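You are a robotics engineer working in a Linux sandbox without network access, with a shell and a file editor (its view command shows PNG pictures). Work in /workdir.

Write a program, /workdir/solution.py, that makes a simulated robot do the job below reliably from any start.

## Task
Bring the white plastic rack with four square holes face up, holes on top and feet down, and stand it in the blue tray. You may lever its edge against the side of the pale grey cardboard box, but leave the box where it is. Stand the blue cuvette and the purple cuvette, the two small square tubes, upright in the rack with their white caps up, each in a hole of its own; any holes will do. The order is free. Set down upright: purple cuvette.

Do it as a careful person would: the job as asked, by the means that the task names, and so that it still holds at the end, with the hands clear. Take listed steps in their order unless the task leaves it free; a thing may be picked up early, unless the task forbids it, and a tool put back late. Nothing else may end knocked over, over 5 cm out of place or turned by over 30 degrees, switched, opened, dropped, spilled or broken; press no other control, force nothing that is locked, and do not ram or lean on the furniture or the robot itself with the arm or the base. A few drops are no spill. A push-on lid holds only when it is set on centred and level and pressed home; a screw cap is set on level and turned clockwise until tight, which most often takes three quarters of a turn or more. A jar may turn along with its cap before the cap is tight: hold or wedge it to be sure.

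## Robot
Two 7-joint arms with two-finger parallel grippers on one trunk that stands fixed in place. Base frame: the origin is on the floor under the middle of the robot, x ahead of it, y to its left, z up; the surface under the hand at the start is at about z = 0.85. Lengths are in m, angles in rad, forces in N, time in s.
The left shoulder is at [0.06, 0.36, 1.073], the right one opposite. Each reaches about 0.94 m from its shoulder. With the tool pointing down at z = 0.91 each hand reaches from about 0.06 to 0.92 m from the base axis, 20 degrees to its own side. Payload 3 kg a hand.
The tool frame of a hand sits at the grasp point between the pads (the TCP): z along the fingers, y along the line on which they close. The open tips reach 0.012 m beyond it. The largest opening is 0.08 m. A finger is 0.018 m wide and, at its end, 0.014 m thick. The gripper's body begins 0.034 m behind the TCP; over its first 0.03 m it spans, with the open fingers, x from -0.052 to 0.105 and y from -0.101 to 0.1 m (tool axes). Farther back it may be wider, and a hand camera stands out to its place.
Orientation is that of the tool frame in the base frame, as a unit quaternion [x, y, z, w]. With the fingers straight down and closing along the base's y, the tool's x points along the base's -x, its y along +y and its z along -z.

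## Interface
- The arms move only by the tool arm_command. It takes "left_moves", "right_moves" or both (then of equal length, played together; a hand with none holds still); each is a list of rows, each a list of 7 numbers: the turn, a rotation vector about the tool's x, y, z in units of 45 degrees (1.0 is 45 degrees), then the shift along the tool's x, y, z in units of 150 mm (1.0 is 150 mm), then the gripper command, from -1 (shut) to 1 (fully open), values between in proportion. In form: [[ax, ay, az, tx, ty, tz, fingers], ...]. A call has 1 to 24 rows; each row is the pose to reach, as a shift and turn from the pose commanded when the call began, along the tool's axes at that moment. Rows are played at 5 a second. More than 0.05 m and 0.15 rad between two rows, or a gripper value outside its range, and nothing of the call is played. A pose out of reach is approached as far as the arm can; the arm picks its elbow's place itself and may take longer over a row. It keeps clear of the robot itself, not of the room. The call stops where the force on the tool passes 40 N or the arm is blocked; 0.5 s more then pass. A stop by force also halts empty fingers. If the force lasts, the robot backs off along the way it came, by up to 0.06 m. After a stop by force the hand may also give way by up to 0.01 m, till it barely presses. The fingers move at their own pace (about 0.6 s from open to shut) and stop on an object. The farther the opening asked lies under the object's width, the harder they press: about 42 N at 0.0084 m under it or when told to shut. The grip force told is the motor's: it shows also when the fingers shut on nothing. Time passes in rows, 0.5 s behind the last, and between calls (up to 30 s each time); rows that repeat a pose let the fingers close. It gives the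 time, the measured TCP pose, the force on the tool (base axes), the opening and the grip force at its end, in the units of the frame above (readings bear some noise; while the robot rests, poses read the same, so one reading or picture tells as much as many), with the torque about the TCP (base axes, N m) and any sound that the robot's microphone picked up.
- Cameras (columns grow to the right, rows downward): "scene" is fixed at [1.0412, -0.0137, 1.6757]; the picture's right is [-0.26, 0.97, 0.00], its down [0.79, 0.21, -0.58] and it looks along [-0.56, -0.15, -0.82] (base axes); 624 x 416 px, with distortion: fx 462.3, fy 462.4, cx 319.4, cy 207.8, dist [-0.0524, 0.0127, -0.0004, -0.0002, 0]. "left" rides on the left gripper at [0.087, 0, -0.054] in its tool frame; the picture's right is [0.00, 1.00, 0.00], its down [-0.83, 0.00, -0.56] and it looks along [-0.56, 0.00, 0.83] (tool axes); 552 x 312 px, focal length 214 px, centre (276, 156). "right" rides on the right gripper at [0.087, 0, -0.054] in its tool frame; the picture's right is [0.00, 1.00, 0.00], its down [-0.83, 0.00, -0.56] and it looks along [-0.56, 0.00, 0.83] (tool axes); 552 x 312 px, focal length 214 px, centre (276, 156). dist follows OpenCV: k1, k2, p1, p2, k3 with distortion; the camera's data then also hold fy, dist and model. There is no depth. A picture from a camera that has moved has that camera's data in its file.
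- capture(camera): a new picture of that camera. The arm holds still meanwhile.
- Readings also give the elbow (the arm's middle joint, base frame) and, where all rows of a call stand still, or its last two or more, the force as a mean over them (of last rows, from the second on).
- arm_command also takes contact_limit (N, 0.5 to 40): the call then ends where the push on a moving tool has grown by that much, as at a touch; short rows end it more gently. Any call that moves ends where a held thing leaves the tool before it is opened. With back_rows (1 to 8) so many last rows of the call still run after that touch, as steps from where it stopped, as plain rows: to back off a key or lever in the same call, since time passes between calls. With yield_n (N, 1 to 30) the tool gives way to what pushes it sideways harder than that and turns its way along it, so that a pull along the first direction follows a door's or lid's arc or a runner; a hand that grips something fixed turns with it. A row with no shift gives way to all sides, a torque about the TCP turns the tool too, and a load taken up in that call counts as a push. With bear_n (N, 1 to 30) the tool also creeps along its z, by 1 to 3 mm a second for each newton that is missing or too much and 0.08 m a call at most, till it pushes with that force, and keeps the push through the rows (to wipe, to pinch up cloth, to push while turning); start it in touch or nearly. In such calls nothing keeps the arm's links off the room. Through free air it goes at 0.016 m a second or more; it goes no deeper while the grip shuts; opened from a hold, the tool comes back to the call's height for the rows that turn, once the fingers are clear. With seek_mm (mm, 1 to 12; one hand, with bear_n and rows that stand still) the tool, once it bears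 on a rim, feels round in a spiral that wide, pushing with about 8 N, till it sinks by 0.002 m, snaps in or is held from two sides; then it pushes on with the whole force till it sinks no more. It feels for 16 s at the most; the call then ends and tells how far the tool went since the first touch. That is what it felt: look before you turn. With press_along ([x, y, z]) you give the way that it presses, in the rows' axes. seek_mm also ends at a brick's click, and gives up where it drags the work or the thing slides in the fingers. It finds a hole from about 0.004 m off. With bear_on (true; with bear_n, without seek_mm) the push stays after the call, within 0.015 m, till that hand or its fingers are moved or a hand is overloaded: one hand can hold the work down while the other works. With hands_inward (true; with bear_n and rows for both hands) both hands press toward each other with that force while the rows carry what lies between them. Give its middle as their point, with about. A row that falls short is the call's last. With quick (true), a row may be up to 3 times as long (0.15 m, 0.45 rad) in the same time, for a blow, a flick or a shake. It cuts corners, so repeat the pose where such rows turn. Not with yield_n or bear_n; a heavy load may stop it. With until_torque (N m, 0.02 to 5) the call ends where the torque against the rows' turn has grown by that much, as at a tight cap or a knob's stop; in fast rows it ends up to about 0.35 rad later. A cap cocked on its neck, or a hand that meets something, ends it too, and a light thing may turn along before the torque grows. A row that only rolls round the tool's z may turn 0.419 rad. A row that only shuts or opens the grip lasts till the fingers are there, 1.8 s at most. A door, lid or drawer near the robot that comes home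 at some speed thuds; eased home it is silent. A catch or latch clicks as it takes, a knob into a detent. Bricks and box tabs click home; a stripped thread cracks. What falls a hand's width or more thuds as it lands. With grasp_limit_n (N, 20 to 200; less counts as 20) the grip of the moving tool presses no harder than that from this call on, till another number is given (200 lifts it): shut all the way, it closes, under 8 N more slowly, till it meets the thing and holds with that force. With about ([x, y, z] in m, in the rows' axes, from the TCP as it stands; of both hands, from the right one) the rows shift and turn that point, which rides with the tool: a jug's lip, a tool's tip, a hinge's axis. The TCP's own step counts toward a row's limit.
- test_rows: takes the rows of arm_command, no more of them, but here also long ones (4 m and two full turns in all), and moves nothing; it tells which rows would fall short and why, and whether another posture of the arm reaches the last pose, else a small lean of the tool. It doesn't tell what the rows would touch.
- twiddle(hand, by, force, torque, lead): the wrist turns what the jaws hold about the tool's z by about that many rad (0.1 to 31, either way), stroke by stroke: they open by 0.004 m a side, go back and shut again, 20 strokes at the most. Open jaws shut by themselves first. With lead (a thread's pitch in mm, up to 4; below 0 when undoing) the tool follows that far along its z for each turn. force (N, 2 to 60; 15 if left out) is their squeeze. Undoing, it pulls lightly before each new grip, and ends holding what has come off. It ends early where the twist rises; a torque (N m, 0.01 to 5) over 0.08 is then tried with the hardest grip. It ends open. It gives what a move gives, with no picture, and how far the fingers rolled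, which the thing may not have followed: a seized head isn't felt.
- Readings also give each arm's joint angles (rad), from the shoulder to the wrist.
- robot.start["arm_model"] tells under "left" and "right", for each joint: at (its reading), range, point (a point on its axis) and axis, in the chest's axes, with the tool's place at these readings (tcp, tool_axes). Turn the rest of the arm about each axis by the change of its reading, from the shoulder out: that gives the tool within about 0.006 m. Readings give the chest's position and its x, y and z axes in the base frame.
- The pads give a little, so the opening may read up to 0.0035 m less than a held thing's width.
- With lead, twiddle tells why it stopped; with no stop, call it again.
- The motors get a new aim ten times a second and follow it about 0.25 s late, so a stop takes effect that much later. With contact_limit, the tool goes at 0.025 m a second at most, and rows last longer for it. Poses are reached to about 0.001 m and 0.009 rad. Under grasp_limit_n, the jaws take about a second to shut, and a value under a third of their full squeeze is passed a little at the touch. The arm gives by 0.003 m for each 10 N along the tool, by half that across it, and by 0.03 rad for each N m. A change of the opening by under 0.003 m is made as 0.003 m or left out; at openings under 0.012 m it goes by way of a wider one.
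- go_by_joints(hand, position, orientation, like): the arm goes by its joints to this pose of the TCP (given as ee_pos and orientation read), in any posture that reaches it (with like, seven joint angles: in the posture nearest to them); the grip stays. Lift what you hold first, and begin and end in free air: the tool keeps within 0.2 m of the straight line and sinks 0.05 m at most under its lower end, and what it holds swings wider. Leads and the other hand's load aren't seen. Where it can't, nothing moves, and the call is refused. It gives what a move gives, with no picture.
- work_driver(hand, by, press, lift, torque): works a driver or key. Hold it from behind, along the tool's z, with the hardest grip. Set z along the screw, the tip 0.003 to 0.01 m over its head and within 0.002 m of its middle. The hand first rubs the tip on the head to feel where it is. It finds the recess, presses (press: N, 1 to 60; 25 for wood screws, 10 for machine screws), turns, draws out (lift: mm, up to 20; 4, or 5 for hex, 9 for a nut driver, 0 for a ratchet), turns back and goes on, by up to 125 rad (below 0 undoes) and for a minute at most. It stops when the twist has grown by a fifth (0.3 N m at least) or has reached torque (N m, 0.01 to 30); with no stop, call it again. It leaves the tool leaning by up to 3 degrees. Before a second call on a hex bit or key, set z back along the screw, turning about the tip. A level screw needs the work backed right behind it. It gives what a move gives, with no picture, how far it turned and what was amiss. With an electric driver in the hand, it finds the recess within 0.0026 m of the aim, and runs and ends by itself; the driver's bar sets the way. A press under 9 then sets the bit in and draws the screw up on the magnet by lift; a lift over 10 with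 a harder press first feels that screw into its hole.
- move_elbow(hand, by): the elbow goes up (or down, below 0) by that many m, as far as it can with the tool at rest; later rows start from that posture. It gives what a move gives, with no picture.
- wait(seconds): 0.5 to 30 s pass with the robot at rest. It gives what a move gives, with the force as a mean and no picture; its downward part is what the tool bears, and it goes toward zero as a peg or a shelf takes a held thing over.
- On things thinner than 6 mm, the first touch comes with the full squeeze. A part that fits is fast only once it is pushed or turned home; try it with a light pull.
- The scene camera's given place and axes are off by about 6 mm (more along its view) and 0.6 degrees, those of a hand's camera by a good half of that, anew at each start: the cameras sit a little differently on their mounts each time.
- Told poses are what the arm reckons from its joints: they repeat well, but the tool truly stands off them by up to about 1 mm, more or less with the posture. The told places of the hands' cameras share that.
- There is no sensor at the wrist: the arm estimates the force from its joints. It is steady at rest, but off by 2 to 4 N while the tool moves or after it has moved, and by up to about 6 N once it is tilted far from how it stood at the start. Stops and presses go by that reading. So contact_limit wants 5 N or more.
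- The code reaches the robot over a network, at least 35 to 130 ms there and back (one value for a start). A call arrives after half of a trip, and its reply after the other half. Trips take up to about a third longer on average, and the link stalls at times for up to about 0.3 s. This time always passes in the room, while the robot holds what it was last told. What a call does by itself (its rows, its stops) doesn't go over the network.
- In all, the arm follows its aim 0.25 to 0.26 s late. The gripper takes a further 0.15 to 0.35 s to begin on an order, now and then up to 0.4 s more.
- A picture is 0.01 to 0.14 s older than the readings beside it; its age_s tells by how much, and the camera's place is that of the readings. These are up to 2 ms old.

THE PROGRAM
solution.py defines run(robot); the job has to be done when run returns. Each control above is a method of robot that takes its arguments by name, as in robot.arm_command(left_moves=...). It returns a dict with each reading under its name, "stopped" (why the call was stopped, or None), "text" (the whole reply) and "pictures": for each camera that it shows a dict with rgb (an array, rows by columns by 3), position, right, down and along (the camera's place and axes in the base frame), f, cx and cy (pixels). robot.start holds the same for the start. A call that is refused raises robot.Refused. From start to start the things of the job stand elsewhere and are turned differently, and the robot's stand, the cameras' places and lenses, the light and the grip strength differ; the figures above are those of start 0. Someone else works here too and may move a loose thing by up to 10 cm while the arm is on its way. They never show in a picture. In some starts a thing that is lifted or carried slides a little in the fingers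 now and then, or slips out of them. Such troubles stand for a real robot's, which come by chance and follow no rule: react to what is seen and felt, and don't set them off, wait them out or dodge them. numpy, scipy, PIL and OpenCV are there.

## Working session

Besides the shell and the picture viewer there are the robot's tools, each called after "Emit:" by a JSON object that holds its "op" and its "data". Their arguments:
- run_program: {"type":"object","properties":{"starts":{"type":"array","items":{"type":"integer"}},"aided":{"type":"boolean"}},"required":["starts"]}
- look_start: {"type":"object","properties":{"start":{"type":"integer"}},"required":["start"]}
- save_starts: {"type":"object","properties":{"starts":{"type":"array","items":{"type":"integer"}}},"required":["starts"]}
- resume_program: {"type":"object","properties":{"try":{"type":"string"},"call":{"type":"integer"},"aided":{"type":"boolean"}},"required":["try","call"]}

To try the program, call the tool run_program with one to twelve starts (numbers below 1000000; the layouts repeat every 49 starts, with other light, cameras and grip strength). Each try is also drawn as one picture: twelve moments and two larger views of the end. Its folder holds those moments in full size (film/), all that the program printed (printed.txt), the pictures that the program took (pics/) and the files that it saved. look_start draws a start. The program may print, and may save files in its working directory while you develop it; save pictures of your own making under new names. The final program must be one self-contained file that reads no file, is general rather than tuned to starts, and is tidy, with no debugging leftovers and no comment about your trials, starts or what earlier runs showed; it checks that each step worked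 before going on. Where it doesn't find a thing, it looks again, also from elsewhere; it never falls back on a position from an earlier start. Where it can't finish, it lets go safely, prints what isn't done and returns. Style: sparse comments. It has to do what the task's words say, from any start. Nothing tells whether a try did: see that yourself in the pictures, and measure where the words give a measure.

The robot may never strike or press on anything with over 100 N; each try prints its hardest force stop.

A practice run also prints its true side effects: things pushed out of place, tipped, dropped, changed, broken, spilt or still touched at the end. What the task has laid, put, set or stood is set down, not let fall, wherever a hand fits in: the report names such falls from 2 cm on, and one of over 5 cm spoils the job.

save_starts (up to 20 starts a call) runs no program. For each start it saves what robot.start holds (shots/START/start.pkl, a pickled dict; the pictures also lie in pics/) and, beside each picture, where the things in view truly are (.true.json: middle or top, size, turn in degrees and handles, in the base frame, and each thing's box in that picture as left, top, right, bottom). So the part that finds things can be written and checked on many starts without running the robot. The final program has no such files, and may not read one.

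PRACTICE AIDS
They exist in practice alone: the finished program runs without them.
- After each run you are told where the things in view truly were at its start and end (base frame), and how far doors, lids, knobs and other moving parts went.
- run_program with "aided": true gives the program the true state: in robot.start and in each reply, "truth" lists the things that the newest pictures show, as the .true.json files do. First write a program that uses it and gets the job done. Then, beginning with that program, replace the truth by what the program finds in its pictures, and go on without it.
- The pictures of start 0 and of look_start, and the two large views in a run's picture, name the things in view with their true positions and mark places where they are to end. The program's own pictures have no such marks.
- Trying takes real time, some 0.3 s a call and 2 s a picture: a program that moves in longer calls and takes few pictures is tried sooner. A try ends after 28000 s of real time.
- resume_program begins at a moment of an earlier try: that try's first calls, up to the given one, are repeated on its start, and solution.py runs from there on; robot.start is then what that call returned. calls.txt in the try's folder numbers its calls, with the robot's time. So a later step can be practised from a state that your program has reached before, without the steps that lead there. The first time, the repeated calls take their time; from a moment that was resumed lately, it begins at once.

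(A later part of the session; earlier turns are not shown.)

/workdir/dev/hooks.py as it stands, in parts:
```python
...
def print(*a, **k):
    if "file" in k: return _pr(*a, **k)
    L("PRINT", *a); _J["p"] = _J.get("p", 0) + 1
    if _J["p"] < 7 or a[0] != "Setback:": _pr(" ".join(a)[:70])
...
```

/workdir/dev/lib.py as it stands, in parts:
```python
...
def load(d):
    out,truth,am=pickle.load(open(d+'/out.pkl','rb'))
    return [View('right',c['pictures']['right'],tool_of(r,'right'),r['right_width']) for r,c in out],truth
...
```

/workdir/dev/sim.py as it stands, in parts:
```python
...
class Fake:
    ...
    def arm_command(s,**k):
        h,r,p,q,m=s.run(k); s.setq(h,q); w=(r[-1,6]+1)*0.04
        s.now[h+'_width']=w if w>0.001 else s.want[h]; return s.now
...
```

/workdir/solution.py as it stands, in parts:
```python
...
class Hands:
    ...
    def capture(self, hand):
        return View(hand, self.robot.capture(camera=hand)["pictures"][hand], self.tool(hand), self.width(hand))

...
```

View /workdir/runs/011_start38/film.png

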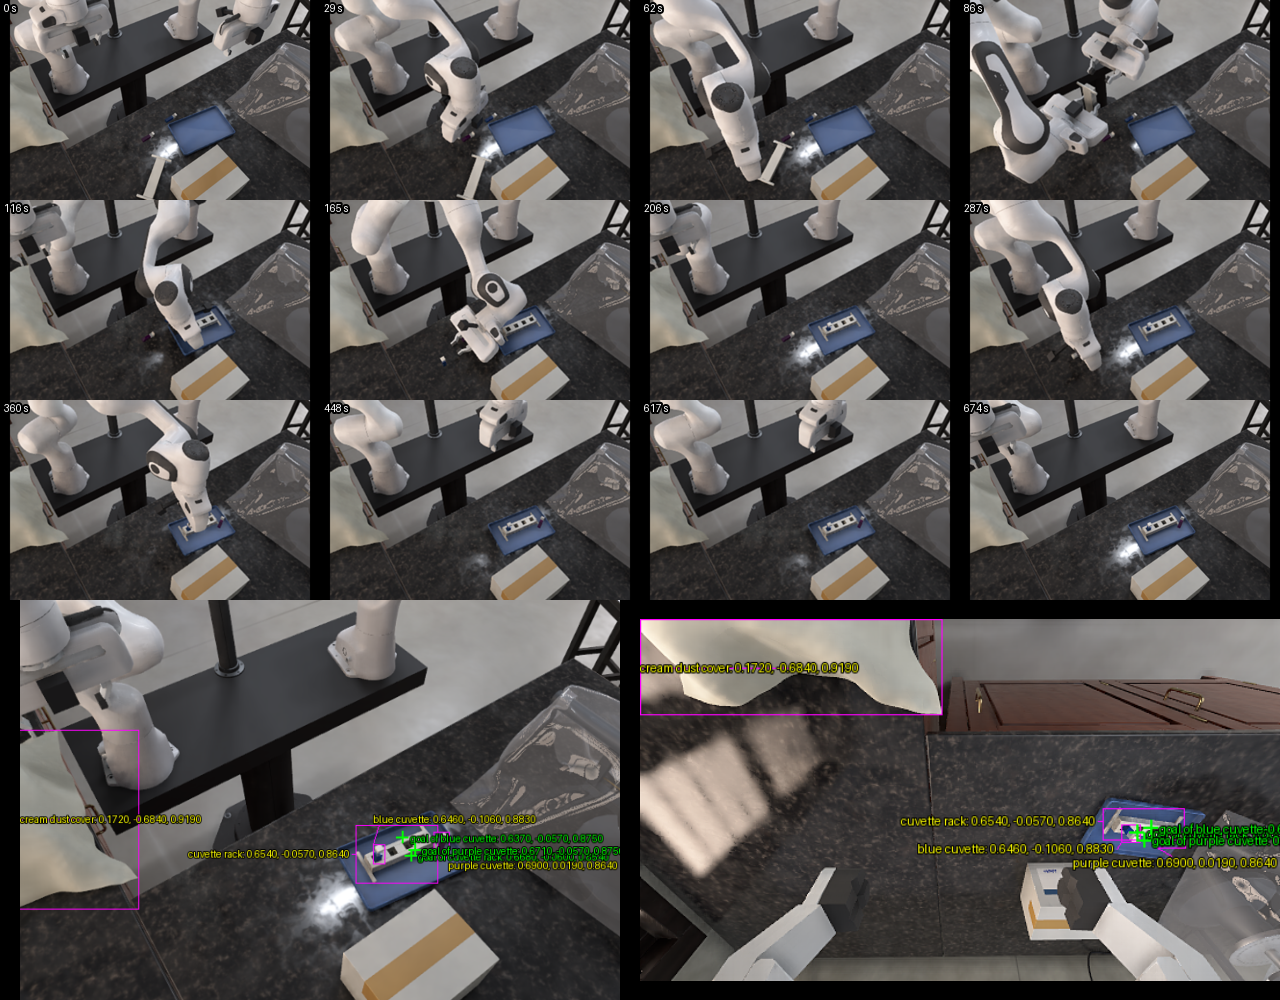

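```bash
cd /workdir && awk '{split($2,a,"c"); n=a[2]+0; if (n>=200 && n<=276) print}' runs/011_start38/log.txt | cut -c1-230; cat dev/hooks.py | head -120
```

```text
 265.5 c200 seek purple 3v (555.6 -365.0 856.3|x -0.25 -0.97 0.00 z 0.00 0.00 1.00) q0.94/172 ERR[-0.4 -1.   0.3] tilt89 
 265.5 c200 identify 3v missing [] box:0.97/97 tray:0.98/165 rack:0.80/148 ERR[ 0.4  1.5 -0.1] tilt0 blue:0.74/17 ERR[ 0.3  1.5 -0.1] tilt0 purple:0.94/172 ERR[-0.4 -1.   0.3] tilt89 undone ['purple'] 
 265.5 c200 plan_pick right purple at (555.6 -365.0 856.3|x -0.25 -0.97 0.00 z 0.00 0.00 1.00) NONE 
 270.8 c203    go_by_joints right {} z1.2199 e1.37 w0.0796 0.0 [-1.0, -0.3, 1.1] []
 272.0 c203 plan_pick right purple at (555.6 -365.0 856.3|x -0.25 -0.97 0.00 z 0.00 0.00 1.00) NONE 
 272.0 c204 plan_pick right purple detour at (555.6 -365.0 856.3|x -0.25 -0.97 0.00 z 0.00 0.00 1.00) tool (559.0 -351.5 863.2|x -0.25 -0.97 0.00 z -0.00 -0.00 -1.00) grip (14.0 0.0 6.9|x 1.00 -0.00 0.00 z -0.00 0.00 -1.00) open 0
 276.9 c206 refit purple d[-0.1  0.3  0. ] r[ 0. -0. -0.] q0.93/52 ERR[-0.5 -0.7  0.4] tilt89 
 277.7 c208    arm_command right {'contact_limit': 9} z0.8627 e1.36 w0.0304 0.0 [-0.6, 1.1, 2.0] []
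 281.9 c211    arm_command right {'grasp_limit_n': 28} z0.8628 e1.36 w0.0112 29.1 [-1.4, 0.6, 2.6] []
 285.2 c213 in_hand purple (13.7 -0.2 6.3|x 1.00 -0.00 0.00 z 0.00 -0.00 -1.00) d[ 0.2 -0.2 -0.2] r[-0.   0.  -0.1] q0.87/28 ERR[-0.2 -0.2  0.4] tilt89 
 285.2 c214 plan_place right bench (591.8 -370.0 856.4|x 0.00 -1.00 0.00 z 0.00 0.00 1.00) tool (591.6 -356.3 897.8|x -0.00 -1.00 0.00 z 0.00 -0.00 -1.00) top 0.929 
 287.1 c216 in_hand purple (13.8 -0.3 6.0|x 1.00 -0.00 -0.00 z -0.00 -0.00 -1.00) d[ 0.1 -0.1 -0.3] r[ 0.   0.3 -0. ] q0.90/27 ERR[-0.  -0.8  1. ] tilt90 
 287.1 c217    arm_command right {'contact_limit': 9} z0.8779 e1.36 w0.0112 29.1 [-2.2, 0.3, 2.4] []
 290.0 c220 in_hand purple (13.9 0.0 5.7|x 1.00 0.00 0.00 z 0.00 -0.00 -1.00) d[ 0.1  0.3 -0.4] r[-0.  -0.   0.1] q0.90/28 ERR[ 0.7 -0.5  1. ] tilt89 
 290.0 c221    arm_command right {'contact_limit': 6} z0.8628 e1.35 w0.0112 28.6 [-1.1, -1.1, 1.8] ["stopped in row 16 (right hand): the force on the tool changed by as much as was asked; the commanded pose now lies on the row's l
 293.9 c221 lower 0.4 
 297.0 c224 refit purple d[-0.2 -0.4 -0.1] r[-0.   0.  -0.5] q0.94/52 ERR[-0.4 -1.4  0.3] tilt89 
 297.0 c225 plan_pick right purple at (591.6 -370.4 856.3|x -0.01 -1.00 0.00 z 0.00 0.00 1.00) tool (591.5 -392.1 865.6|x -0.01 -0.94 -0.34 z 0.00 0.34 -0.94) grip (-17.3 -0.0 16.1|x 0.94 0.00 -0.34 z -0.34 0.00 -0.94) open 0.031 
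 298.6 c227 refit purple d[-0.3  0.8  0. ] r[ 0.  -0.   1.4] q0.93/52 ERR[-0.6 -0.6  0.4] tilt89 
 299.4 c229    arm_command right {'contact_limit': 9} z0.8657 e1.35 w0.0311 0.0 [-2.2, 0.2, 1.8] []
 303.8 c232    arm_command right {'grasp_limit_n': 28} z0.8649 e1.35 w0.0122 28.9 [-1.8, 0.6, 2.2] []
 307.1 c234 in_hand purple (-17.6 -0.0 15.2|x 0.94 0.00 -0.34 z -0.34 -0.00 -0.94) d[-0.1 -0.  -0.2] r[-0.   0.1  0. ] q0.28/17 ERR[-0.9 -1.  -0. ] tilt89 
 307.1 c235 plan_place right bench (591.8 -370.0 876.0|x -0.00 -0.00 1.00 z 0.00 1.00 0.00) tool (591.8 -361.5 932.7|x -0.00 -0.34 0.94 z -0.00 -0.94 -0.34) top 0.963 
 314.1 c238 in_hand purple (-17.6 -0.2 15.3|x 0.94 0.00 -0.34 z -0.34 -0.00 -0.94) d[-0.  -0.2 -0.1] r[0.  0.2 0. ] q0.67/15 ERR[-0.9 -0.4  0.7] tilt2 
 314.1 c239    arm_command right {'contact_limit': 9} z0.9128 e1.31 w0.0122 28.9 [-0.7, 0.3, 0.7] []
 315.5 c240 in_hand purple (-17.6 -0.2 14.7|x 0.95 0.00 -0.33 z -0.33 -0.00 -0.95) d[-0.1 -0.  -0.6] r[-0.  -1.1  0. ] q0.57/15 ERR[-0.2  0.5  1.2] tilt2 
 315.5 c241    arm_command right {'contact_limit': 6} z0.8985 e1.31 w0.0122 29.3 [-0.4, 2.1, -0.3] ["stopped in row 16 (right hand): the force on the tool changed by as much as was asked; the commanded pose now lies on the row's l
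 319.4 c241 lower 0.8 
 322.6 c244 refit purple d[ 1.3 -0.5  0.1] r[0.1 0.  0.2] q0.94/52 ERR[ 0.2 -0.5  0.1] tilt0 
 322.6 c245 plan_pick right purple at (593.2 -370.5 876.1|x 0.00 -0.00 1.00 z -0.00 1.00 0.00) tool (593.2 -370.5 890.1|x 1.00 0.00 -0.00 z -0.00 0.00 -1.00) grip (0.0 0.0 14.0|x -0.00 -0.00 -1.00 z -0.00 -1.00 -0.00) open 0.031 
 327.2 c247 refit purple d[1.  0.4 0. ] r[-0. -0. -1.] q0.90/52 ERR[ 1.1 -0.1  0.1] tilt0 
 328.1 c249    arm_command right {'contact_limit': 9} z0.8898 e1.36 w0.0313 0.0 [-0.4, 2.1, 1.4] []
 332.4 c252    arm_command right {'grasp_limit_n': 28} z0.8902 e1.36 w0.0121 29.1 [-0.7, 1.8, 1.7] []
 335.6 c254 in_hand purple (-0.8 -0.4 13.1|x -0.01 0.00 -1.00 z -0.00 -1.00 -0.00) d[-0.7 -0.4 -0.9] r[ 0.1  0.3 -0. ] q0.87/31 ERR[0.3 0.4 0.1] tilt0 
 335.6 c255 plan_place right hole (657.3 -38.7 882.9|x 0.00 0.00 1.00 z 0.99 -0.17 0.00) tool (656.7 -39.5 956.0|x -0.17 -0.99 -0.01 z 0.00 0.01 -1.00) top 0.986 
 341.4 c258 in_hand purple (-0.2 0.1 12.5|x -0.02 0.00 -1.00 z -0.00 -1.00 -0.00) d[ 0.6  0.5 -0.6] r[-0.   0.6  0. ] q0.81/31 ERR[ 0.5 -1.   1. ] tilt0 
 341.4 c258 refit rack d[-0.8 -2.4  0.1] r[-0.   0.   0.3] q0.91/92 ERR[-0.4 -0.9  0. ] tilt0 
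 341.4 c259    arm_command right {'contact_limit': 9} z0.9174 e1.30 w0.0121 29.0 [-2.7, 1.6, 1.3] []
 345.1 c262 in_hand purple (-0.1 0.5 13.0|x -0.02 0.00 -1.00 z -0.00 -1.00 -0.00) d[0.  0.4 0.4] r[-0. -0.  0.] q0.83/31 ERR[-0.1 -0.5  0.9] tilt1 
 345.1 c262 refit rack d[-0.1 -0.1 -0.3] r[ 0.1 -0.   0. ] q0.90/59 ERR[-0.5 -0.9 -0.2] tilt0 
 346.7 c265    arm_command right {'contact_limit': 6} z0.8966 e1.29 w0.0121 29.0 [-1.4, 0.4, 1.7] ["stopped in row 23 (right hand): the force on the tool changed by as much as was asked; the commanded pose now lies on the row's li
 351.8 c265 lower 0.9 
 362.9 c276 seek purple 3v (690.0 19.9 863.9|x -0.49 0.86 -0.11 z 0.02 0.14 0.99) q0.90/147 ERR[-0.   0.9 -0.1] tilt97 
 362.9 c276 identify 3v missing [] box:0.97/99 tray:0.99/291 rack:0.91/343 ERR[-0.6 -0.1 -0.3] tilt0 blue:0.85/110 ERR[-0.5 -0.  -0. ] tilt0 purple:0.89/147 ERR[-0.   0.9 -0.1] tilt97 undone ['purple'] 
 362.9 c276 plan_pick right purple at (690.0 19.9 863.9|x -0.49 0.86 -0.11 z -0.06 0.10 0.99) NONE 


# ================================================================ development hooks
import pickle as _pk, time as _tm, traceback as _tb
_log = open("log.txt", "w"); _dump = []; _J = {}
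np.set_printoptions(precision=1, suppress=True, linewidth=220)
def L(*a):
    j = _J.get("job"); print("%6.1f c%03d" % (j.hands.now["t"] if j else 0, _J.get("n", 0)), *a, file=_log, flush=True)
_pr = print
def P(T): return "(%.1f %.1f %.1f|x %.2f %.2f %.2f z %.2f %.2f %.2f)" % (*(T[:3, 3] * 1000), *T[:3, 0], *T[:3, 2])
def D(A, B):
    d = change(A, B); return "d%s r%s" % (d[:3] * 1000, np.degrees(d[3:]))
_N = {'box': 'box of spare lamps', 'tray': 'blue specimen tray', 'rack': 'cuvette rack', 'purple': 'purple cuvette', 'blue': 'blue cuvette'}
def TR(name, T):
    t = _J.get("truth", {}).get(_N[name])
    return " ERR%s tilt%s" % ((T[:3, 3] - t["centre"]) * 1000, t["tilt"]) if t else ""
class _Robot:
    def __init__(s, r): s.r = r; s.start = r.start; s.Refused = r.Refused
    def __getattr__(s, k):
        def f(**kw):
            _J["n"] = _J.get("n", 0) + 1
            try: o = getattr(s.r, k)(**kw)
            except s.r.Refused as e: L("REFUSED", k, e); raise
            if k == "capture": _J["truth"] = {t["name"]: t for t in o.get("truth", [])}
            elif k == "test_rows":
                if "short" in o["text"]: L("  test:", o["text"][:160])
            else:
                h = "left" if "left_moves" in kw or kw.get("hand") == "left" else "right"
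                ex = {a: b for a, b in kw.items() if "moves" not in a and k == "arm_command"}
                extra = [l for l in o["text"].split("\n") if not l.startswith(("t:", "left_", "right_", "chest", "right joints", "left joints"))]
                if ex or o["stopped"] or extra or k != "arm_command":
                    L("  ", k, h, ex, "z%.4f" % o[h + "_ee_pos"][2], "e%.2f" % o[h + "_elbow"][2], "w%.4f" % o[h + "_width"], o[h + "_finger_force"], o[h + "_ft_force"], extra)
            return o
        return f
def _wrap(cls, k, show):
    g = getattr(cls, k)
    def f(s, *a, **kw):
        t = _tm.process_time(); o = g(s, *a, **kw); m = show(s, o, *a, **kw)
        if m: L(k, m, "[%.1fs]" % (_tm.process_time() - t) if _tm.process_time() - t > 1 else "")
        return o
    setattr(cls, k, f)
def _cap(s, o, hand):
    _dump.append(dict(n=_J["n"], hand=hand, rgb=o.rgb.astype(np.uint8), told=o.told, tool=o.tool, width=s.width(hand), pose=dict(s.scene.pose), held={h: tuple(l) for h, l in s.held.items()}, mount=dict(s.scene.mount), q={h: s.joints(h) for h in PARKED}, truth=_J.get("truth")))
_wrap(Hands, "capture", _cap)
_wrap(Scene, "seek", lambda s, o, n, v: f"{n} {len(v)}v " + (f"{P(o[0])} q{o[1]:.2f}/{o[2]:.0f}" + TR(n, o[0]) if o else "none"))
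_wrap(Scene, "refit", lambda s, o, n, v: f"{n} {D(s.pose[n], o[0])} q{o[1]:.2f}/{o[2]:.0f}" + TR(n, o[0]) if o[2] > 15 else None)
_wrap(Scene, "in_hand", lambda s, o, n, g, v: f"{n} {P(o[0])} {D(g, o[0])} q{o[1]:.2f}/{o[2]:.0f}" + TR(n, v.tool @ o[0]))
_wrap(Job, "identify", lambda s, o, v: f"{len(v)}v missing {s.missing()} " + " ".join("%s:%.2f/%d" % (n, *s.scene.quality(n, T, v)) + (TR(n, T) if n in TUBES or n == "rack" else "") for n, T in s.scene.pose.items()) + f" undone {s.undone()}")
_wrap(Job, "calibrate", lambda s, o, v: " ".join(str(change(np.eye(4), m) * 1000) for m in s.scene.mount.values()))
_wrap(Job, "plan_pick", lambda s, o, h, n, d=False: f"{h} {n} {'detour ' * d}at {P(s.scene.pose[n])} " + (f"tool {P(o[1])} grip {P(inv(o[1]) @ s.scene.pose[n])} open {o[2]:.3f}" if o else "NONE"))
_wrap(Job, "plan_place", lambda s, o, h: f"{h} {o[0]} {P(o[1])} tool {P(o[2][-1])} top {o[2][:, 2, 3].max():.3f}")
_wrap(Job, "lower", lambda s, o, h, p, b: "%.1f" % (o * 1000))
_wrap(Hands, "way_to", lambda s, o, h, g, *a, **k: f"NONE {P(g)} q{s.joints(h)}" if o is None else None)
def print(*a, **k):
    if "file" in k: return _pr(*a, **k)
    L("PRINT", *a); _J["p"] = _J.get("p", 0) + 1
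    if _J["p"] < 7 or a[0] != "Setback:": _pr(" ".join(a)[:70])
_run = run; _init = Job.__init__
def _i(s, r): _init(s, r); _J["job"] = s
Job.__init__ = _i
def run(robot):
    try: _run(_Robot(robot))
    except Exception: L(_tb.format_exc()); _pr(_tb.format_exc()[-600:])
    _pk.dump((_dump, robot.start["arm_model"]), open("dump.pkl", "wb"))
```

```bash
cd /workdir && grep -n -A0 -E "^ *(25[0-9]|26[0-9]|27[0-6])[ :.]" runs/011_start38/calls.txt | cut -c1-260 | head -40; python3 - <<'E'
import pickle,numpy as np
d,_=pickle.load(open('runs/011_start38/dump.pkl','rb'))
for e in d:
    if 255<e['n']<280:
        t=e['truth'] or {}
        print(e['n'],np.round(e['tool'][:3,3],3),{k[:6]:(np.round(v['centre'],4).tolist(),v['tilt']) for k,v in t.items() if 'cuvette' in k})
E
python3 dev/show.py /tmp/a.png 2 011_start38 262 271 274 276; cat runs/011_start38/printed.txt
```

```text
250:250 331.6 s arm_command
251:251 332.4 s arm_command
252:252 334.1 s arm_command
253:253 335.6 s arm_command
254:254 335.7 s capture
255:255 335.8 s test_rows
256:256 340.5 s arm_command
257:257 341.4 s arm_command
258:258 341.5 s capture
259:259 343.6 s arm_command
260:260 344.4 s arm_command
261:261 345.1 s arm_command
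262:262 345.1 s capture
263:263 345.9 s arm_command
264:264 346.7 s arm_command
265:265 351.8 s arm_command
266:266 353.5 s arm_command
267:267 355.0 s arm_command
268:268 355.4 s test_rows
269:269 357.9 s arm_command
270:270 358.0 s capture
271:271 358.1 s test_rows
272:272 360.4 s arm_command
273:273 360.5 s capture
274:274 360.6 s test_rows
275:275 362.9 s arm_command
276:276 363.0 s capture
258 [ 0.657 -0.039  0.956] {'cuvett': ([0.654, -0.057, 0.864], 0), 'blue c': ([0.646, -0.106, 0.883], 0), 'purple': ([0.656, -0.038, 0.943], 0)}
262 [ 0.656 -0.042  0.918] {'cuvett': ([0.654, -0.057, 0.864], 0), 'blue c': ([0.646, -0.106, 0.883], 0), 'purple': ([0.656, -0.041, 0.904], 1)}
270 [ 0.589 -0.076  0.98 ] {'cuvett': ([0.654, -0.057, 0.864], 0), 'blue c': ([0.646, -0.106, 0.883], 0), 'purple': ([0.69, 0.019, 0.864], 97)}
273 [ 0.636 -0.123  0.98 ] {'cuvett': ([0.654, -0.057, 0.864], 0), 'blue c': ([0.646, -0.106, 0.883], 0), 'purple': ([0.69, 0.019, 0.864], 97)}
276 [ 0.701 -0.106  0.98 ] {'cuvett': ([0.654, -0.057, 0.864], 0), 'blue c': ([0.646, -0.106, 0.883], 0), 'purple': ([0.69, 0.019, 0.864], 97)}
Setback: the rack is not seen where it was
Setback: the rack has left the fingers
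Setback: the purple has left the fingers
Setback: the purple has left the fingers
Setback: nothing can be grasped
Setback: nothing can be grasped
Not done: purpleTraceback (most recent call last):
  File "/workdir/dev/show.py", line 11, in <module>
    mark=a.endswith('m'); p=[float(x) for x in a.rstrip('m').split(',')]; d=D[int(p[0])]; S=int(p[5]) if len(p)>5 else 1
                                                                            ~^^^^^^^^^^^
KeyError: 271
```

```bash
cd /workdir && cat > dev/probe.py <<'E'
import numpy as np
def run(robot):
    def show(tag,o):
        c=robot.capture(camera="right")
        print(tag,o.get("t"),o.get("right_ee_pos"),o.get("right_width"),o.get("right_ft_force"),o.get("stopped"),[(t["name"][:6],np.round(t["centre"],4).tolist(),t["tilt"]) for t in c.get("truth",[]) if "cuvette" in t["name"]])
    show("start",robot.start)
    g=0.031/0.04-1
    show("open",robot.arm_command(right_moves=[[0,0,0,0,0,0,g]]*4))
    for k in range(3):
        show("up",robot.arm_command(right_moves=[[0,0,0,0,0,-0.011/0.15*(i+1),g] for i in range(2)]))
    show("wait",robot.wait(seconds=3))
E
cp dev/probe.py solution.py
```

```text
(no output)
```

Emit:
{"op": "resume_program", "data": {"try": "011_start38", "call": 265, "aided": true}}

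```text
start 38: the program ran to its end; ended at 360 s after 11 calls; force stops 0; side effects: none; picture: runs/012_start38/film.png
truly, at the start (base frame, m): cuvette rack middle [0.724, -0.312, 0.86], turned 127.0 degrees; coupon tray top [0.668, -0.06, 0.854], turned 80.0 degrees; blue cuvette middle [0.56, -0.124, 0.856], turned 180.0 degrees; purple cuvette middle [0.58, -0.244, 0.856], turned 180.0 degrees; prism spectrometer telescope middle [0.781, 0.29, 1.041], turned to 0.0 degrees (shut 0.0, open 70.0); blue specimen tray middle [0.668, -0.06, 0.858], turned 80.0 degrees; spectrometer cover middle [0.906, 0.297, 0.997], its own corners [[1.105, 0.551, 0.906], [0.716, 0.385, 0.854], [0.617, 0.114, 0.85], [1.2, 0.215, 0.85]], 42% lying open; box of spare lamps middle [0.851, -0.2, 0.91], turned -90.0 degrees
truly, at the end (base frame, m): cuvette rack middle [0.654, -0.057, 0.864], turned -100.0 degrees; coupon tray top [0.668, -0.06, 0.854], turned 80.0 degrees; blue cuvette middle [0.646, -0.106, 0.883], turned -10.0 degrees; purple cuvette middle [0.629, -0.038, 0.874], turned -101.0 degrees; blue specimen tray middle [0.668, -0.06, 0.858], turned 80.0 degrees; box of spare lamps middle [0.851, -0.2, 0.91], turned -90.0 degrees; prism spectrometer telescope middle [0.781, 0.29, 1.041], turned to 0.0 degrees (shut 0.0, open 70.0); spectrometer cover middle [0.906, 0.297, 0.997], its own corners [[1.105, 0.551, 0.906], [0.716, 0.385, 0.854], [0.617, 0.114, 0.85], [1.2, 0.215, 0.85]], 42% lying open
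truly, parts that move: prism spectrometer telescope turns from 0 (shut) to 70 (open) degrees: 0 at the start, 0 to 0 on the way, 0 at the end; corner counter second cupboard door turns from 0 (shut) to 105 (open) degrees: 0 at the start, 0 to 0 on the way, 0 at the end
start 351.8 [0.6572, -0.0416, 0.8966] 0.0121 [-1.4, 0.4, 1.7] stopped in row 23 (right hand): the force on the tool changed by as much as was asked; the commanded pose now lies on the row's line, as far along as the tool got [('cuvett', [0.654, -0.057, 0.864], 0), ('blue c', [0.646, -0.106, 0.883], 0), ('purple', [0.657, -0.041, 0.883], 1)]
open 353.5 [0.6572, -0.0416, 0.8966] 0.031 [-1.4, 0.5, 1.7] None [('cuvett', [0.654, -0.057, 0.864], 0), ('blue c', [0.646, -0.106, 0.883], 0), ('purple', [0.661, -0.042, 0.886], 16)]
up 354.5 [0.6565, -0.0426, 0.9184] 0.031 [-0.8, 0.3, 0.7] None [('cuvett', [0.654, -0.057, 0.864], 0), ('blue c', [0.646, -0.106, 0.883], 0), ('purple', [0.657, -0.043, 0.899], 23)]
up 355.5 [0.6561, -0.0423, 0.9403] 0.031 [-1.4, 1.0, 0.0] None [('cuvett', [0.654, -0.057, 0.864], 0), ('blue c', [0.646, -0.106, 0.883], 0), ('purple', [0.633, -0.038, 0.88], 93)]
up 356.5 [0.6565, -0.0429, 0.9629] 0.031 [-0.4, 1.1, 0.1] None [('cuvett', [0.654, -0.057, 0.864], 0), ('blue c', [0.646, -0.106, 0.883], 0), ('purple', [0.629, -0.038, 0.874], 124)]
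wait 360.1 [0.6563, -0.043, 0.9627] 0.031 [-0.7, 1.2, 0.1] None [('cuvett', [0.654, -0.057, 0.864], 0), ('blue c', [0.646, -0.106, 0.883], 0), ('purple', [0.629, -0.038, 0.874], 124)]
```

```bash
cd /workdir && ls runs/012_start38/pics runs/012_start38/film; python3 - <<'E'
from PIL import Image
import glob
fs=sorted(glob.glob('runs/012_start38/pics/*right*.png'))
print(fs)
ims=[Image.open(f).crop((176,110,376,312)).resize((500,505),Image.LANCZOS) for f in fs[-6:]]
W=Image.new('RGB',(1500,1010))
for i,m in enumerate(ims): W.paste(m,(i%3*500,i//3*505))
W.save('/tmp/a.png')
E
```

```text
runs/012_start38/film:
00_0s.png
01_29s.png
02_45s.png
03_67s.png
04_86s.png
05_116s.png
06_139s.png
07_174s.png
08_206s.png
09_258s.png
10_302s.png
11_360s.png

runs/012_start38/pics:
304_right.json
304_right.png
306_right.json
306_right.png
308_right.json
308_right.png
310_right.json
310_right.png
312_right.json
312_right.png
315_right.json
315_right.png
['runs/012_start38/pics/304_right.png', 'runs/012_start38/pics/306_right.png', 'runs/012_start38/pics/308_right.png', 'runs/012_start38/pics/310_right.png', 'runs/012_start38/pics/312_right.png', 'runs/012_start38/pics/315_right.png']
```

View /tmp/a.png

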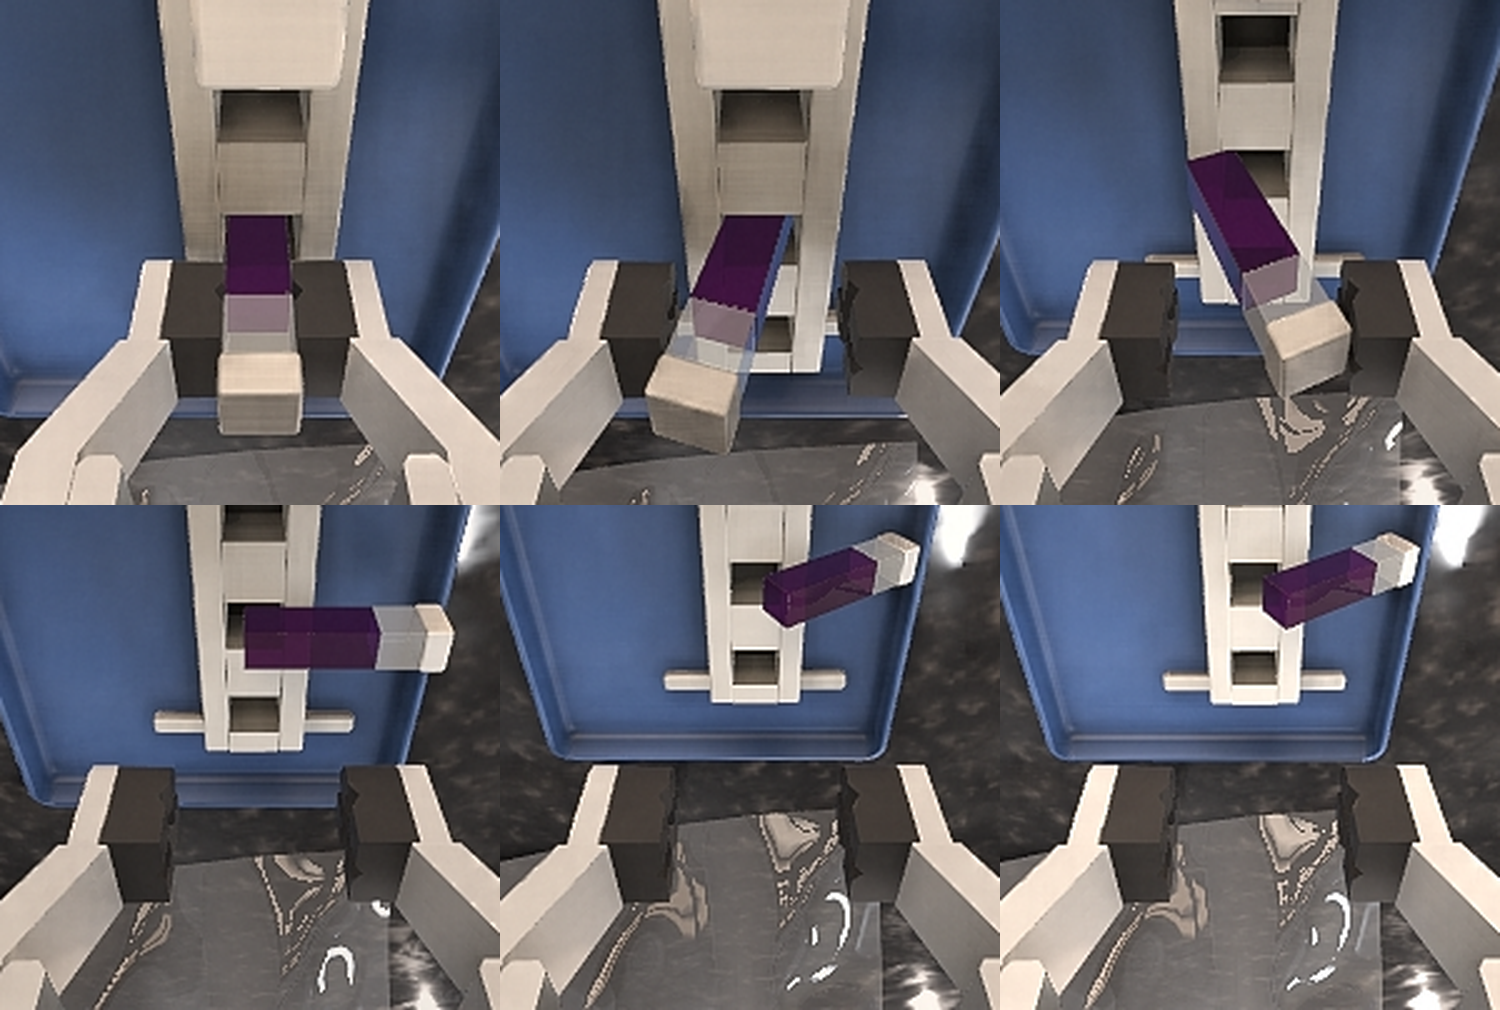

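```bash
cd /workdir && cat > solution.py <<'E'
import numpy as np
def run(robot):
    def show(tag,o):
        c=robot.capture(camera="right")
        print(tag,o.get("t"),o.get("right_ee_pos"),o.get("right_width"),o.get("right_finger_force"),[(np.round(t["centre"],4).tolist(),t["tilt"]) for t in c.get("truth",[]) if "purple" in t["name"]])
    for w in (0.016,0.02,0.025,0.031,0.05):
        g=w/0.04-1
        show("open",robot.arm_command(right_moves=[[0,0,0,0,0,0,g]]*2))
    for k in range(2):
        show("up",robot.arm_command(right_moves=[[0,0,0,0,0,-0.011/0.15*(i+1),g] for i in range(2)]))
E
```

```text
(no output)
```

Emit:
{"op": "resume_program", "data": {"try": "011_start38", "call": 265, "aided": true}}

```text
start 38: the program ran to its end; ended at 361 s after 14 calls; force stops 0; side effects: none; picture: runs/013_start38/film.png
truly, at the start (base frame, m): cuvette rack middle [0.724, -0.312, 0.86], turned 127.0 degrees; coupon tray top [0.668, -0.06, 0.854], turned 80.0 degrees; blue cuvette middle [0.56, -0.124, 0.856], turned 180.0 degrees; purple cuvette middle [0.58, -0.244, 0.856], turned 180.0 degrees; prism spectrometer telescope middle [0.781, 0.29, 1.041], turned to 0.0 degrees (shut 0.0, open 70.0); blue specimen tray middle [0.668, -0.06, 0.858], turned 80.0 degrees; spectrometer cover middle [0.906, 0.297, 0.997], its own corners [[1.105, 0.551, 0.906], [0.716, 0.385, 0.854], [0.617, 0.114, 0.85], [1.2, 0.215, 0.85]], 42% lying open; box of spare lamps middle [0.851, -0.2, 0.91], turned -90.0 degrees
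truly, at the end (base frame, m): cuvette rack middle [0.654, -0.057, 0.864], turned -100.0 degrees; coupon tray top [0.668, -0.06, 0.854], turned 80.0 degrees; blue cuvette middle [0.646, -0.106, 0.883], turned -10.0 degrees; purple cuvette middle [0.658, -0.04, 0.883], turned -100.0 degrees; blue specimen tray middle [0.668, -0.06, 0.858], turned 80.0 degrees; box of spare lamps middle [0.851, -0.2, 0.91], turned -90.0 degrees; prism spectrometer telescope middle [0.781, 0.29, 1.041], turned to 0.0 degrees (shut 0.0, open 70.0); spectrometer cover middle [0.906, 0.297, 0.997], its own corners [[1.105, 0.551, 0.906], [0.716, 0.385, 0.854], [0.617, 0.114, 0.85], [1.2, 0.215, 0.85]], 42% lying open
truly, parts that move: prism spectrometer telescope turns from 0 (shut) to 70 (open) degrees: 0 at the start, 0 to 0 on the way, 0 at the end
open 353.1 [0.6568, -0.0419, 0.8966] 0.016 0.0 [([0.658, -0.041, 0.883], 1)]
open 354.3 [0.6568, -0.0419, 0.8967] 0.02 0.0 [([0.657, -0.04, 0.883], 0)]
open 355.6 [0.6568, -0.0419, 0.8967] 0.025 0.0 [([0.658, -0.04, 0.883], 0)]
open 357.0 [0.6568, -0.0419, 0.8967] 0.031 0.0 [([0.658, -0.04, 0.883], 0)]
open 358.4 [0.6568, -0.0419, 0.8967] 0.05 0.1 [([0.658, -0.04, 0.883], 0)]
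up 359.4 [0.6565, -0.042, 0.9185] 0.05 0.1 [([0.658, -0.04, 0.883], 0)]
up 360.5 [0.6564, -0.0426, 0.9407] 0.05 0.1 [([0.658, -0.04, 0.883], 0)]
```

```bash
cd /workdir && cat > solution.py <<'E'
import numpy as np
def run(robot):
    def show(tag,o):
        c=robot.capture(camera="right")
        print(tag,o.get("t"),o.get("right_ee_pos"),o.get("right_width"),o.get("right_finger_force"),[(np.round(t["centre"],4).tolist(),t["tilt"]) for t in c.get("truth",[]) if "purple" in t["name"]])
    show("open",robot.arm_command(right_moves=[[0,0,0,0,0,0,w/0.04-1] for w in (0.016,0.016,0.016,0.031,0.031)]))
    g=0.031/0.04-1
    for k in range(2):
        show("up",robot.arm_command(right_moves=[[0,0,0,0,0,-0.011/0.15*(i+1),g] for i in range(2)]))
E
```

```text
(no output)
```

Emit:
{"op": "resume_program", "data": {"try": "011_start38", "call": 265, "aided": true}}

```text
start 38: the program ran to its end; ended at 356 s after 6 calls; force stops 0; side effects: none; picture: runs/014_start38/film.png
truly, at the start (base frame, m): cuvette rack middle [0.724, -0.312, 0.86], turned 127.0 degrees; coupon tray top [0.668, -0.06, 0.854], turned 80.0 degrees; blue cuvette middle [0.56, -0.124, 0.856], turned 180.0 degrees; purple cuvette middle [0.58, -0.244, 0.856], turned 180.0 degrees; prism spectrometer telescope middle [0.781, 0.29, 1.041], turned to 0.0 degrees (shut 0.0, open 70.0); blue specimen tray middle [0.668, -0.06, 0.858], turned 80.0 degrees; spectrometer cover middle [0.906, 0.297, 0.997], its own corners [[1.105, 0.551, 0.906], [0.716, 0.385, 0.854], [0.617, 0.114, 0.85], [1.2, 0.215, 0.85]], 42% lying open; box of spare lamps middle [0.851, -0.2, 0.91], turned -90.0 degrees
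truly, at the end (base frame, m): cuvette rack middle [0.654, -0.057, 0.864], turned -100.0 degrees; coupon tray top [0.668, -0.06, 0.854], turned 80.0 degrees; blue cuvette middle [0.646, -0.106, 0.883], turned -10.0 degrees; purple cuvette middle [0.658, -0.04, 0.883], turned -100.0 degrees; blue specimen tray middle [0.668, -0.06, 0.858], turned 80.0 degrees; box of spare lamps middle [0.851, -0.2, 0.91], turned -90.0 degrees; prism spectrometer telescope middle [0.781, 0.29, 1.041], turned to 0.0 degrees (shut 0.0, open 70.0); spectrometer cover middle [0.906, 0.297, 0.997], its own corners [[1.105, 0.551, 0.906], [0.716, 0.385, 0.854], [0.617, 0.114, 0.85], [1.2, 0.215, 0.85]], 42% lying open
truly, parts that move: prism spectrometer telescope turns from 0 (shut) to 70 (open) degrees: 0 at the start, 0 to 0 on the way, 0 at the end
open 354.1 [0.6568, -0.042, 0.8967] 0.031 0.0 [([0.658, -0.04, 0.883], 0)]
up 355.1 [0.6563, -0.0419, 0.9189] 0.031 0.0 [([0.658, -0.04, 0.883], 0)]
up 356.3 [0.6567, -0.0425, 0.9408] 0.031 0.0 [([0.658, -0.04, 0.883], 0)]
```

```bash
cd /workdir && cat dev/sim.py; for f in runs/00[6-9]*/log.txt runs/01[01]*/log.txt; do echo "$f $(grep -c 'plan_place' $f) $(grep 'PRINT Setback.*left the' $f | awk '{print $6}' | tr '\n' ' ')"; done
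```

```text
# kinematics-only stand-in for the robot, to exercise the planner
exec(open('/workdir/dev/lib.py').read())
import json,time
np.set_printoptions(precision=2,suppress=True,linewidth=200)
def P(T): return "(%.0f %.0f %.0f|x %.2f %.2f %.2f z %.2f %.2f %.2f)" % (*(T[:3, 3] * 1000), *T[:3, 0], *T[:3, 2])
class Fake:
    class Refused(Exception): pass
    def __init__(s,n):
        s.start=pickle.load(open(f'/workdir/shots/{n}/start.pkl','rb')); s.now={k:v for k,v in s.start.items() if k!='pictures'}
        for h in PARKED: s.now[h+'_finger_force']=20
    def setq(s,h,q):
        T=s.job.hands.arms[h].forward(q[None])[0][0]; s.now=dict(s.now); s.now[h+'_joint angles']=q; s.now[h+'_ee_pos']=T[:3,3]; s.now[h+'_elbow']=s.job.hands.arms[h].forward(q[None])[1][0,3]; s.low=min(getattr(s,'low',2),s.now['right_elbow'][2]); s.now[h+'_orientation']=Rotation.from_matrix(T[:3,:3]).as_quat(); s.now['stopped']=None; return s.now
    def run(s,k):
        h='left' if 'left_moves' in k else 'right'; r=np.array(k[h+'_moves']); p=s.job.hands.tool(h)@frame(rot(r[:,:3]*rad(45)),r[:,3:6]*0.15)
        q,m=s.job.hands.arms[h].follow(np.repeat(p,2,0)[None],s.job.hands.joints(h)); return h,r,p,q[0,-1],m[0,1::2]
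    def test_rows(s,**k): return dict(text='fall short' if (s.run(k)[4]<0).any() else 'ok')
    def arm_command(s,**k):
        h,r,p,q,m=s.run(k); s.setq(h,q); w=(r[-1,6]+1)*0.04
        s.now[h+'_width']=w if w>0.001 else s.want[h]; return s.now
    def move_elbow(s,**k): return s.now
    def go_by_joints(s,hand,like,**k): return s.setq(hand,np.array(like))
class Sim(Job):
    def picture(s,h): pass
    def look(s,h,w=None): pass
    def survey(s):
        s.hands.park('left') if 'left' not in s.hands.held else None
        if s.focus is not None: s.log.append('v%d'%len(s.views_from(next(iter(s.hands.held),'right'),around(s.focus),3)))
        else: s.hands.travel('right',pointing((0.53,-0.24,0.94),20))
        return set(SHAPES)
    def close_on(s,h,n,g):
        gr=inv(g)@s.scene.pose[n]; s.hands.robot.want[h]=thickness(n,gr); s.log.append(f"{h[0]}:{n}{'L' if abs(gr[1,0])>0.9 else ''}"); Job.close_on(s,h,n,g)
        if s.verbose: print('grasp',h,n,P(g),'grip',P(gr))
    def plan_place(s,h):
        o=Job.plan_place(s,h); s.log.append('>'+o[0]+('F' if o[0]=='bench' and o[1][2,2 if s.hands.held[h].name=='rack' else 0]<0.9 else ''))
        if s.verbose: print('place',o[0],P(o[1]),'tool',P(o[2][-1]),'top',o[2][:,2,3].max())
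        return o
def layout(n):
    tr={}
    for f in glob.glob(f'/workdir/shots/{n}/pics/*.true.json'):
        j=json.load(open(f)); 
        for t in (j if isinstance(j,list) else j.get('things',j.get('truth'))): tr[t['name']]=t
    o={k:true_pose(k,tr[NAMES[k]]) for k in ('rack','purple','blue')}
    t=tr['coupon tray']; o['tray']=frame(rot(Z*rad(t['yaw'])),np.array(t['top'])+0.004*Z)
    o['box']=frame(rot(-Z*np.pi/2),(o['blue'][0,3]+0.29,o['blue'][1,3]-0.076,0.91))
    return o
def simulate(n,poses,verbose=False):
    r=Fake(n); j=r.job=Sim(r); r.want={}; j.log=[]; j.verbose=verbose; j.hands.now=r.now; j.scene.pose.update(poses)
    j.near_edge=float(np.clip(poses['box'][0,3]-0.26,0.44,0.6)); j.hands.left_bound=max(0.08,poses['tray'][1,3]+0.135)
    global print
    old=print
    def pr(*a):
        if a[0]=='Setback:':
            j.log.append('!'+a[1][:25])
            if sum(x[0]=='!' for x in j.log)>2: raise StopIteration
        else: old(*a)
    print=pr
    try: ok=j.work()
    except StopIteration: ok=False
    print=old
    return ok,j
if __name__=='__main__':
    for n in map(int,sys.argv[1:]):
        t=time.time(); ok,j=simulate(n,layout(n),len(sys.argv)==2); print(n,ok,' '.join(j.log),'%.0fs'%(time.time()-t),'elbow %.2f'%j.hands.robot.low,flush=True)
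runs/007_start0/log.txt 16 arm purple purple purple purple purple 
runs/008_start1/log.txt 6 
runs/008_start2/log.txt 49 purple arm purple 
runs/008_start3/log.txt 7 
runs/008_start4/log.txt 10 
runs/008_start5/log.txt 8 
runs/008_start6/log.txt 58 
runs/009_start13/log.txt 5 
runs/009_start38/log.txt 19 rack 
runs/009_start6/log.txt 7 
runs/009_start7/log.txt 10 rack 
runs/010_start0/log.txt 5 
runs/010_start11/log.txt 8 
runs/010_start2/log.txt 9 blue 
runs/010_start23/log.txt 7 
runs/010_start26/log.txt 7 rack rack 
runs/010_start38/log.txt 9 rack 
runs/010_start41/log.txt 4 
runs/010_start5/log.txt 6 purple 
runs/011_start11/log.txt 7 
runs/011_start2/log.txt 5 
runs/011_start38/log.txt 9 rack purple purple 
runs/011_start41/log.txt 6 
runs/011_start6/log.txt 6 
runs/011_start7/log.txt 6 
```

```bash
cd /workdir && sed -n 262,287p parts/g_job.py; cat parts/e_arm.py
```

```text
            sides, liking = yawed(np.eye(3), (90, -90)), np.zeros(len(points))
        elif name == "rack":
            half, points = 0.016, np.outer([0, -0.017, 0.017, -0.034, 0.034, -0.048, 0.048], X)
            sides, liking = rot(np.outer(rad([0, 180]), X)), -12 * norm(points)
        elif lengthwise:
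            half, points = TUBE_END, np.outer([0, -0.003, 0.003, -0.005, 0.005], Y)
            sides, liking = yawed(np.eye(3), (90, -90)), -100 * norm(points)
        else:
            half, points = TUBE_SIDE, np.outer([0.017, 0.02, 0.009, 0, -0.014], X)
            sides, liking = rot(np.outer(rad([0, 90, 180, 270]), X)), np.array([0, -0.1, -0.1, -0.2, -0.4])
        R = (T[:3, :3] @ sides[:, None] @ rot(np.outer(rad(np.arange(0, 360, 5)), Y))).reshape(-1, 3, 3)
        R = R[R[:, 2, 2] < (0.3 if name in self.in_hands() else -0.3)]
        tools = frame(R[None], apply(T, points)[:, None] - R @ PAD).reshape(-1, 4, 4)
        lowest = apply(tools, corners(finger_blocks(2 * half + 0.016)))[:, :, 2].min(1)
        lift = np.maximum(self.scene.floor(T[:3, 3]) + 0.0012 - lowest, 0)
        askew = np.arccos(np.minimum(np.abs(tools[:, :3, 2] @ T[:3, :3]).max(1), 1))
        tools, liking = shifted(tools, lift[:, None] * Z), np.repeat(liking, len(R)) - 100 * lift - 1.2 * askew
        if name == "rack":
            liking += 1.5 * bonus(norm(apply(inv(T) @ tools, CAMERA[None])[:, 0, 1:]), 0.055)
        tools, liking = tools[lift < 0.0075], liking[lift < 0.0075]
        obstacles = self.hands.obstacles(hand)
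        openings = 2 * half + np.array([0.018, 0.008])
        merits = np.array([self.hands.rate(hand, tools, opening, obstacles) for opening in openings]) + liking
        good = np.isfinite(merits.max(0))
        return tools[good], openings[merits.argmax(0)][good], merits.max(0)[good]



# ---------------------------------------------------------------- the arms

DOWN = np.diag([-1.0, 1.0, -1.0])
LINK_RADIUS = 0.075
ELBOW_LEVEL = 1.25


def pointing(point, yaw=0.0, tilt=0.0):
    """The tool at a point, turned by yaw about the vertical and tilted forward, in degrees."""
    return frame(rot(rad(yaw) * Z) @ rot(-rad(tilt) * Y) @ DOWN, point)


def yaw_and_lean(T):
    lean = swing(-Z, T[..., :3, 2])
    twist = np.swapaxes(lean, -1, -2) @ T[..., :3, :3] @ DOWN
    return np.arctan2(twist[..., 1, 0], twist[..., 0, 0]), (rotvec(lean)[..., None, :] @ twist)[..., 0, :]


def between(A, B, shares, long_way=False):
    """Poses from A to B that turn about the vertical, the short or the long way, while their lean changes evenly."""
    (yaw, lean), (end_yaw, end_lean) = yaw_and_lean(A), yaw_and_lean(B)
    turn = (end_yaw - yaw + np.pi) % (2 * np.pi) - np.pi
    if long_way:
        turn -= np.copysign(2 * np.pi, turn)
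    s = np.asarray(shares)[:, None]
    R = rot((yaw + s * turn) * Z) @ rot(lean + s * (end_lean - lean)) @ DOWN
    return frame(R, A[:3, 3] + s * (B[:3, 3] - A[:3, 3]))


def spaced(start, path, step, turn):
    """The path with poses added or left out, so that rows are about evenly long."""
    path = np.concatenate([start[None], path])
    steps = change(path[:-1], path[1:])
    lengths = np.maximum(np.maximum(norm(steps[:, :3]) / step, norm(steps[:, 3:]) / turn), 1e-9)
    ends = np.cumsum(lengths)
    at = np.linspace(0, ends[-1], int(ends[-1]) + 2)[1:]
    i = np.minimum(np.searchsorted(ends, at), len(ends) - 1)
    return nudged(path[i], steps[i] * (1 - (ends[i] - at) / lengths[i])[:, None])


class Arm:
    """The kinematics of one arm, for many postures at a time."""

    def __init__(self, model, chest):
        self.at, self.limits = np.array(model["at"]), np.array(model["range"])
        self.limits[3, 0] = max(self.limits[3, 0], 0.55)
        self.points = apply(chest, np.array(model["point"]))
        self.axes = unit(np.array(model["axis"]) @ chest[:3, :3].T)
        self.tool = chest @ frame(rot(rotvec(np.array(model["tool_axes"]).T)), model["tcp"])

    def forward(self, q):
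        turns = rot((q - self.at)[..., None] * self.axes)
        moves = frame(turns, self.points - (turns @ self.points[..., None])[..., 0])
        for i in range(1, 7):
            moves[:, i] = moves[:, i - 1] @ moves[:, i]
        R = moves[..., :3, :3]
        points = (R @ self.points[..., None])[..., 0] + moves[..., :3, 3]
        return moves[:, 6] @ self.tool, points, (R @ self.axes[..., None])[..., 0]

    def solve(self, goals, q, rounds):
        """Steps from postures q toward the goals, easing away from the joints' ends and keeping the elbow high;
        the postures and their misses."""
        low, high = self.limits.T
        for _ in range(rounds):
            tool, points, axes = self.forward(q)
            miss = change(tool, goals) * [1, 1, 1, 0.3, 0.3, 0.3]
            miss *= np.minimum(1, 0.12 / np.maximum(norm(miss), 1e-9))[:, None]
            J = np.concatenate([np.cross(axes, tool[:, None, :3, 3] - points), 0.3 * axes], 2)
            ease = np.maximum(low + 0.4 - q, 0) - np.maximum(q - high + 0.4, 0)
            give = np.where(np.minimum(q - low, high - q) < 0.01, 0.1, 1.0)[..., None] * J
            raising = np.cross(axes[:, :3], points[:, None, 3] - points[:, :3])[..., 2]
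            ease[:, :3] += 8 * raising * np.maximum(ELBOW_LEVEL - points[:, 3, 2:], 0)
            ease *= 0.4
            rest = miss - np.sum(J * ease[..., None], 1)
            step = give @ np.linalg.solve(np.swapaxes(J, 1, 2) @ give + 2e-4 * np.eye(6), rest[..., None])
            q = np.clip(q + ease + step[..., 0], low, high)
        return q, norm(change(self.forward(q)[0], goals) * [1, 1, 1, 0.3, 0.3, 0.3])

    def margin(self, q, miss):
        low, high = self.limits.T
        return np.where(miss < 0.004, np.minimum(q - low, high - q).min(-1), -1)

    def reach(self, goals):
        """An easy posture for each goal, and how far it stays from the joints' ends (below 0: out of reach)."""
        away = goals[:, :3, 3] - 0.2 * goals[:, :3, 2] - self.points[0]
        q = np.tile([0, 0.1, 0, 2.0, 0, 1.2, 0], (len(goals), 1))
        q[:, 0] = np.arctan2(away[:, 1], away[:, 0]) * self.axes[0, 2]
        roll = (yaw_and_lean(goals)[0] - yaw_and_lean(self.forward(q)[0])[0]) * -self.axes[0, 2]
        middle = self.limits[6].mean()
        q[:, 6] = (roll - middle + np.pi) % (2 * np.pi) - np.pi + middle
        q, miss = self.solve(goals, np.clip(q, *self.limits.T), 22)
        return q, self.margin(q, miss)

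    def follow(self, paths, q):
        """Postures along several paths of equal length, and each path's least margin."""
        q, postures, margins = np.tile(q, (len(paths), 1)), [], []
        for k in range(paths.shape[1]):
            q, miss = self.solve(paths[:, k], q, 3)
            postures.append(q)
            margins.append(self.margin(q, miss))
        return np.stack(postures, 1), np.stack(margins, 1)

    def link_gaps(self, q, obstacles):
        points = self.forward(q.reshape(-1, 7))[1]
        links = points[:, None, 3] + np.linspace(0, 1, 5)[:, None] * (points[:, None, 4] - points[:, None, 3])
        return (distances(links, obstacles).min(1) - LINK_RADIUS).reshape(q.shape[:-1])
```

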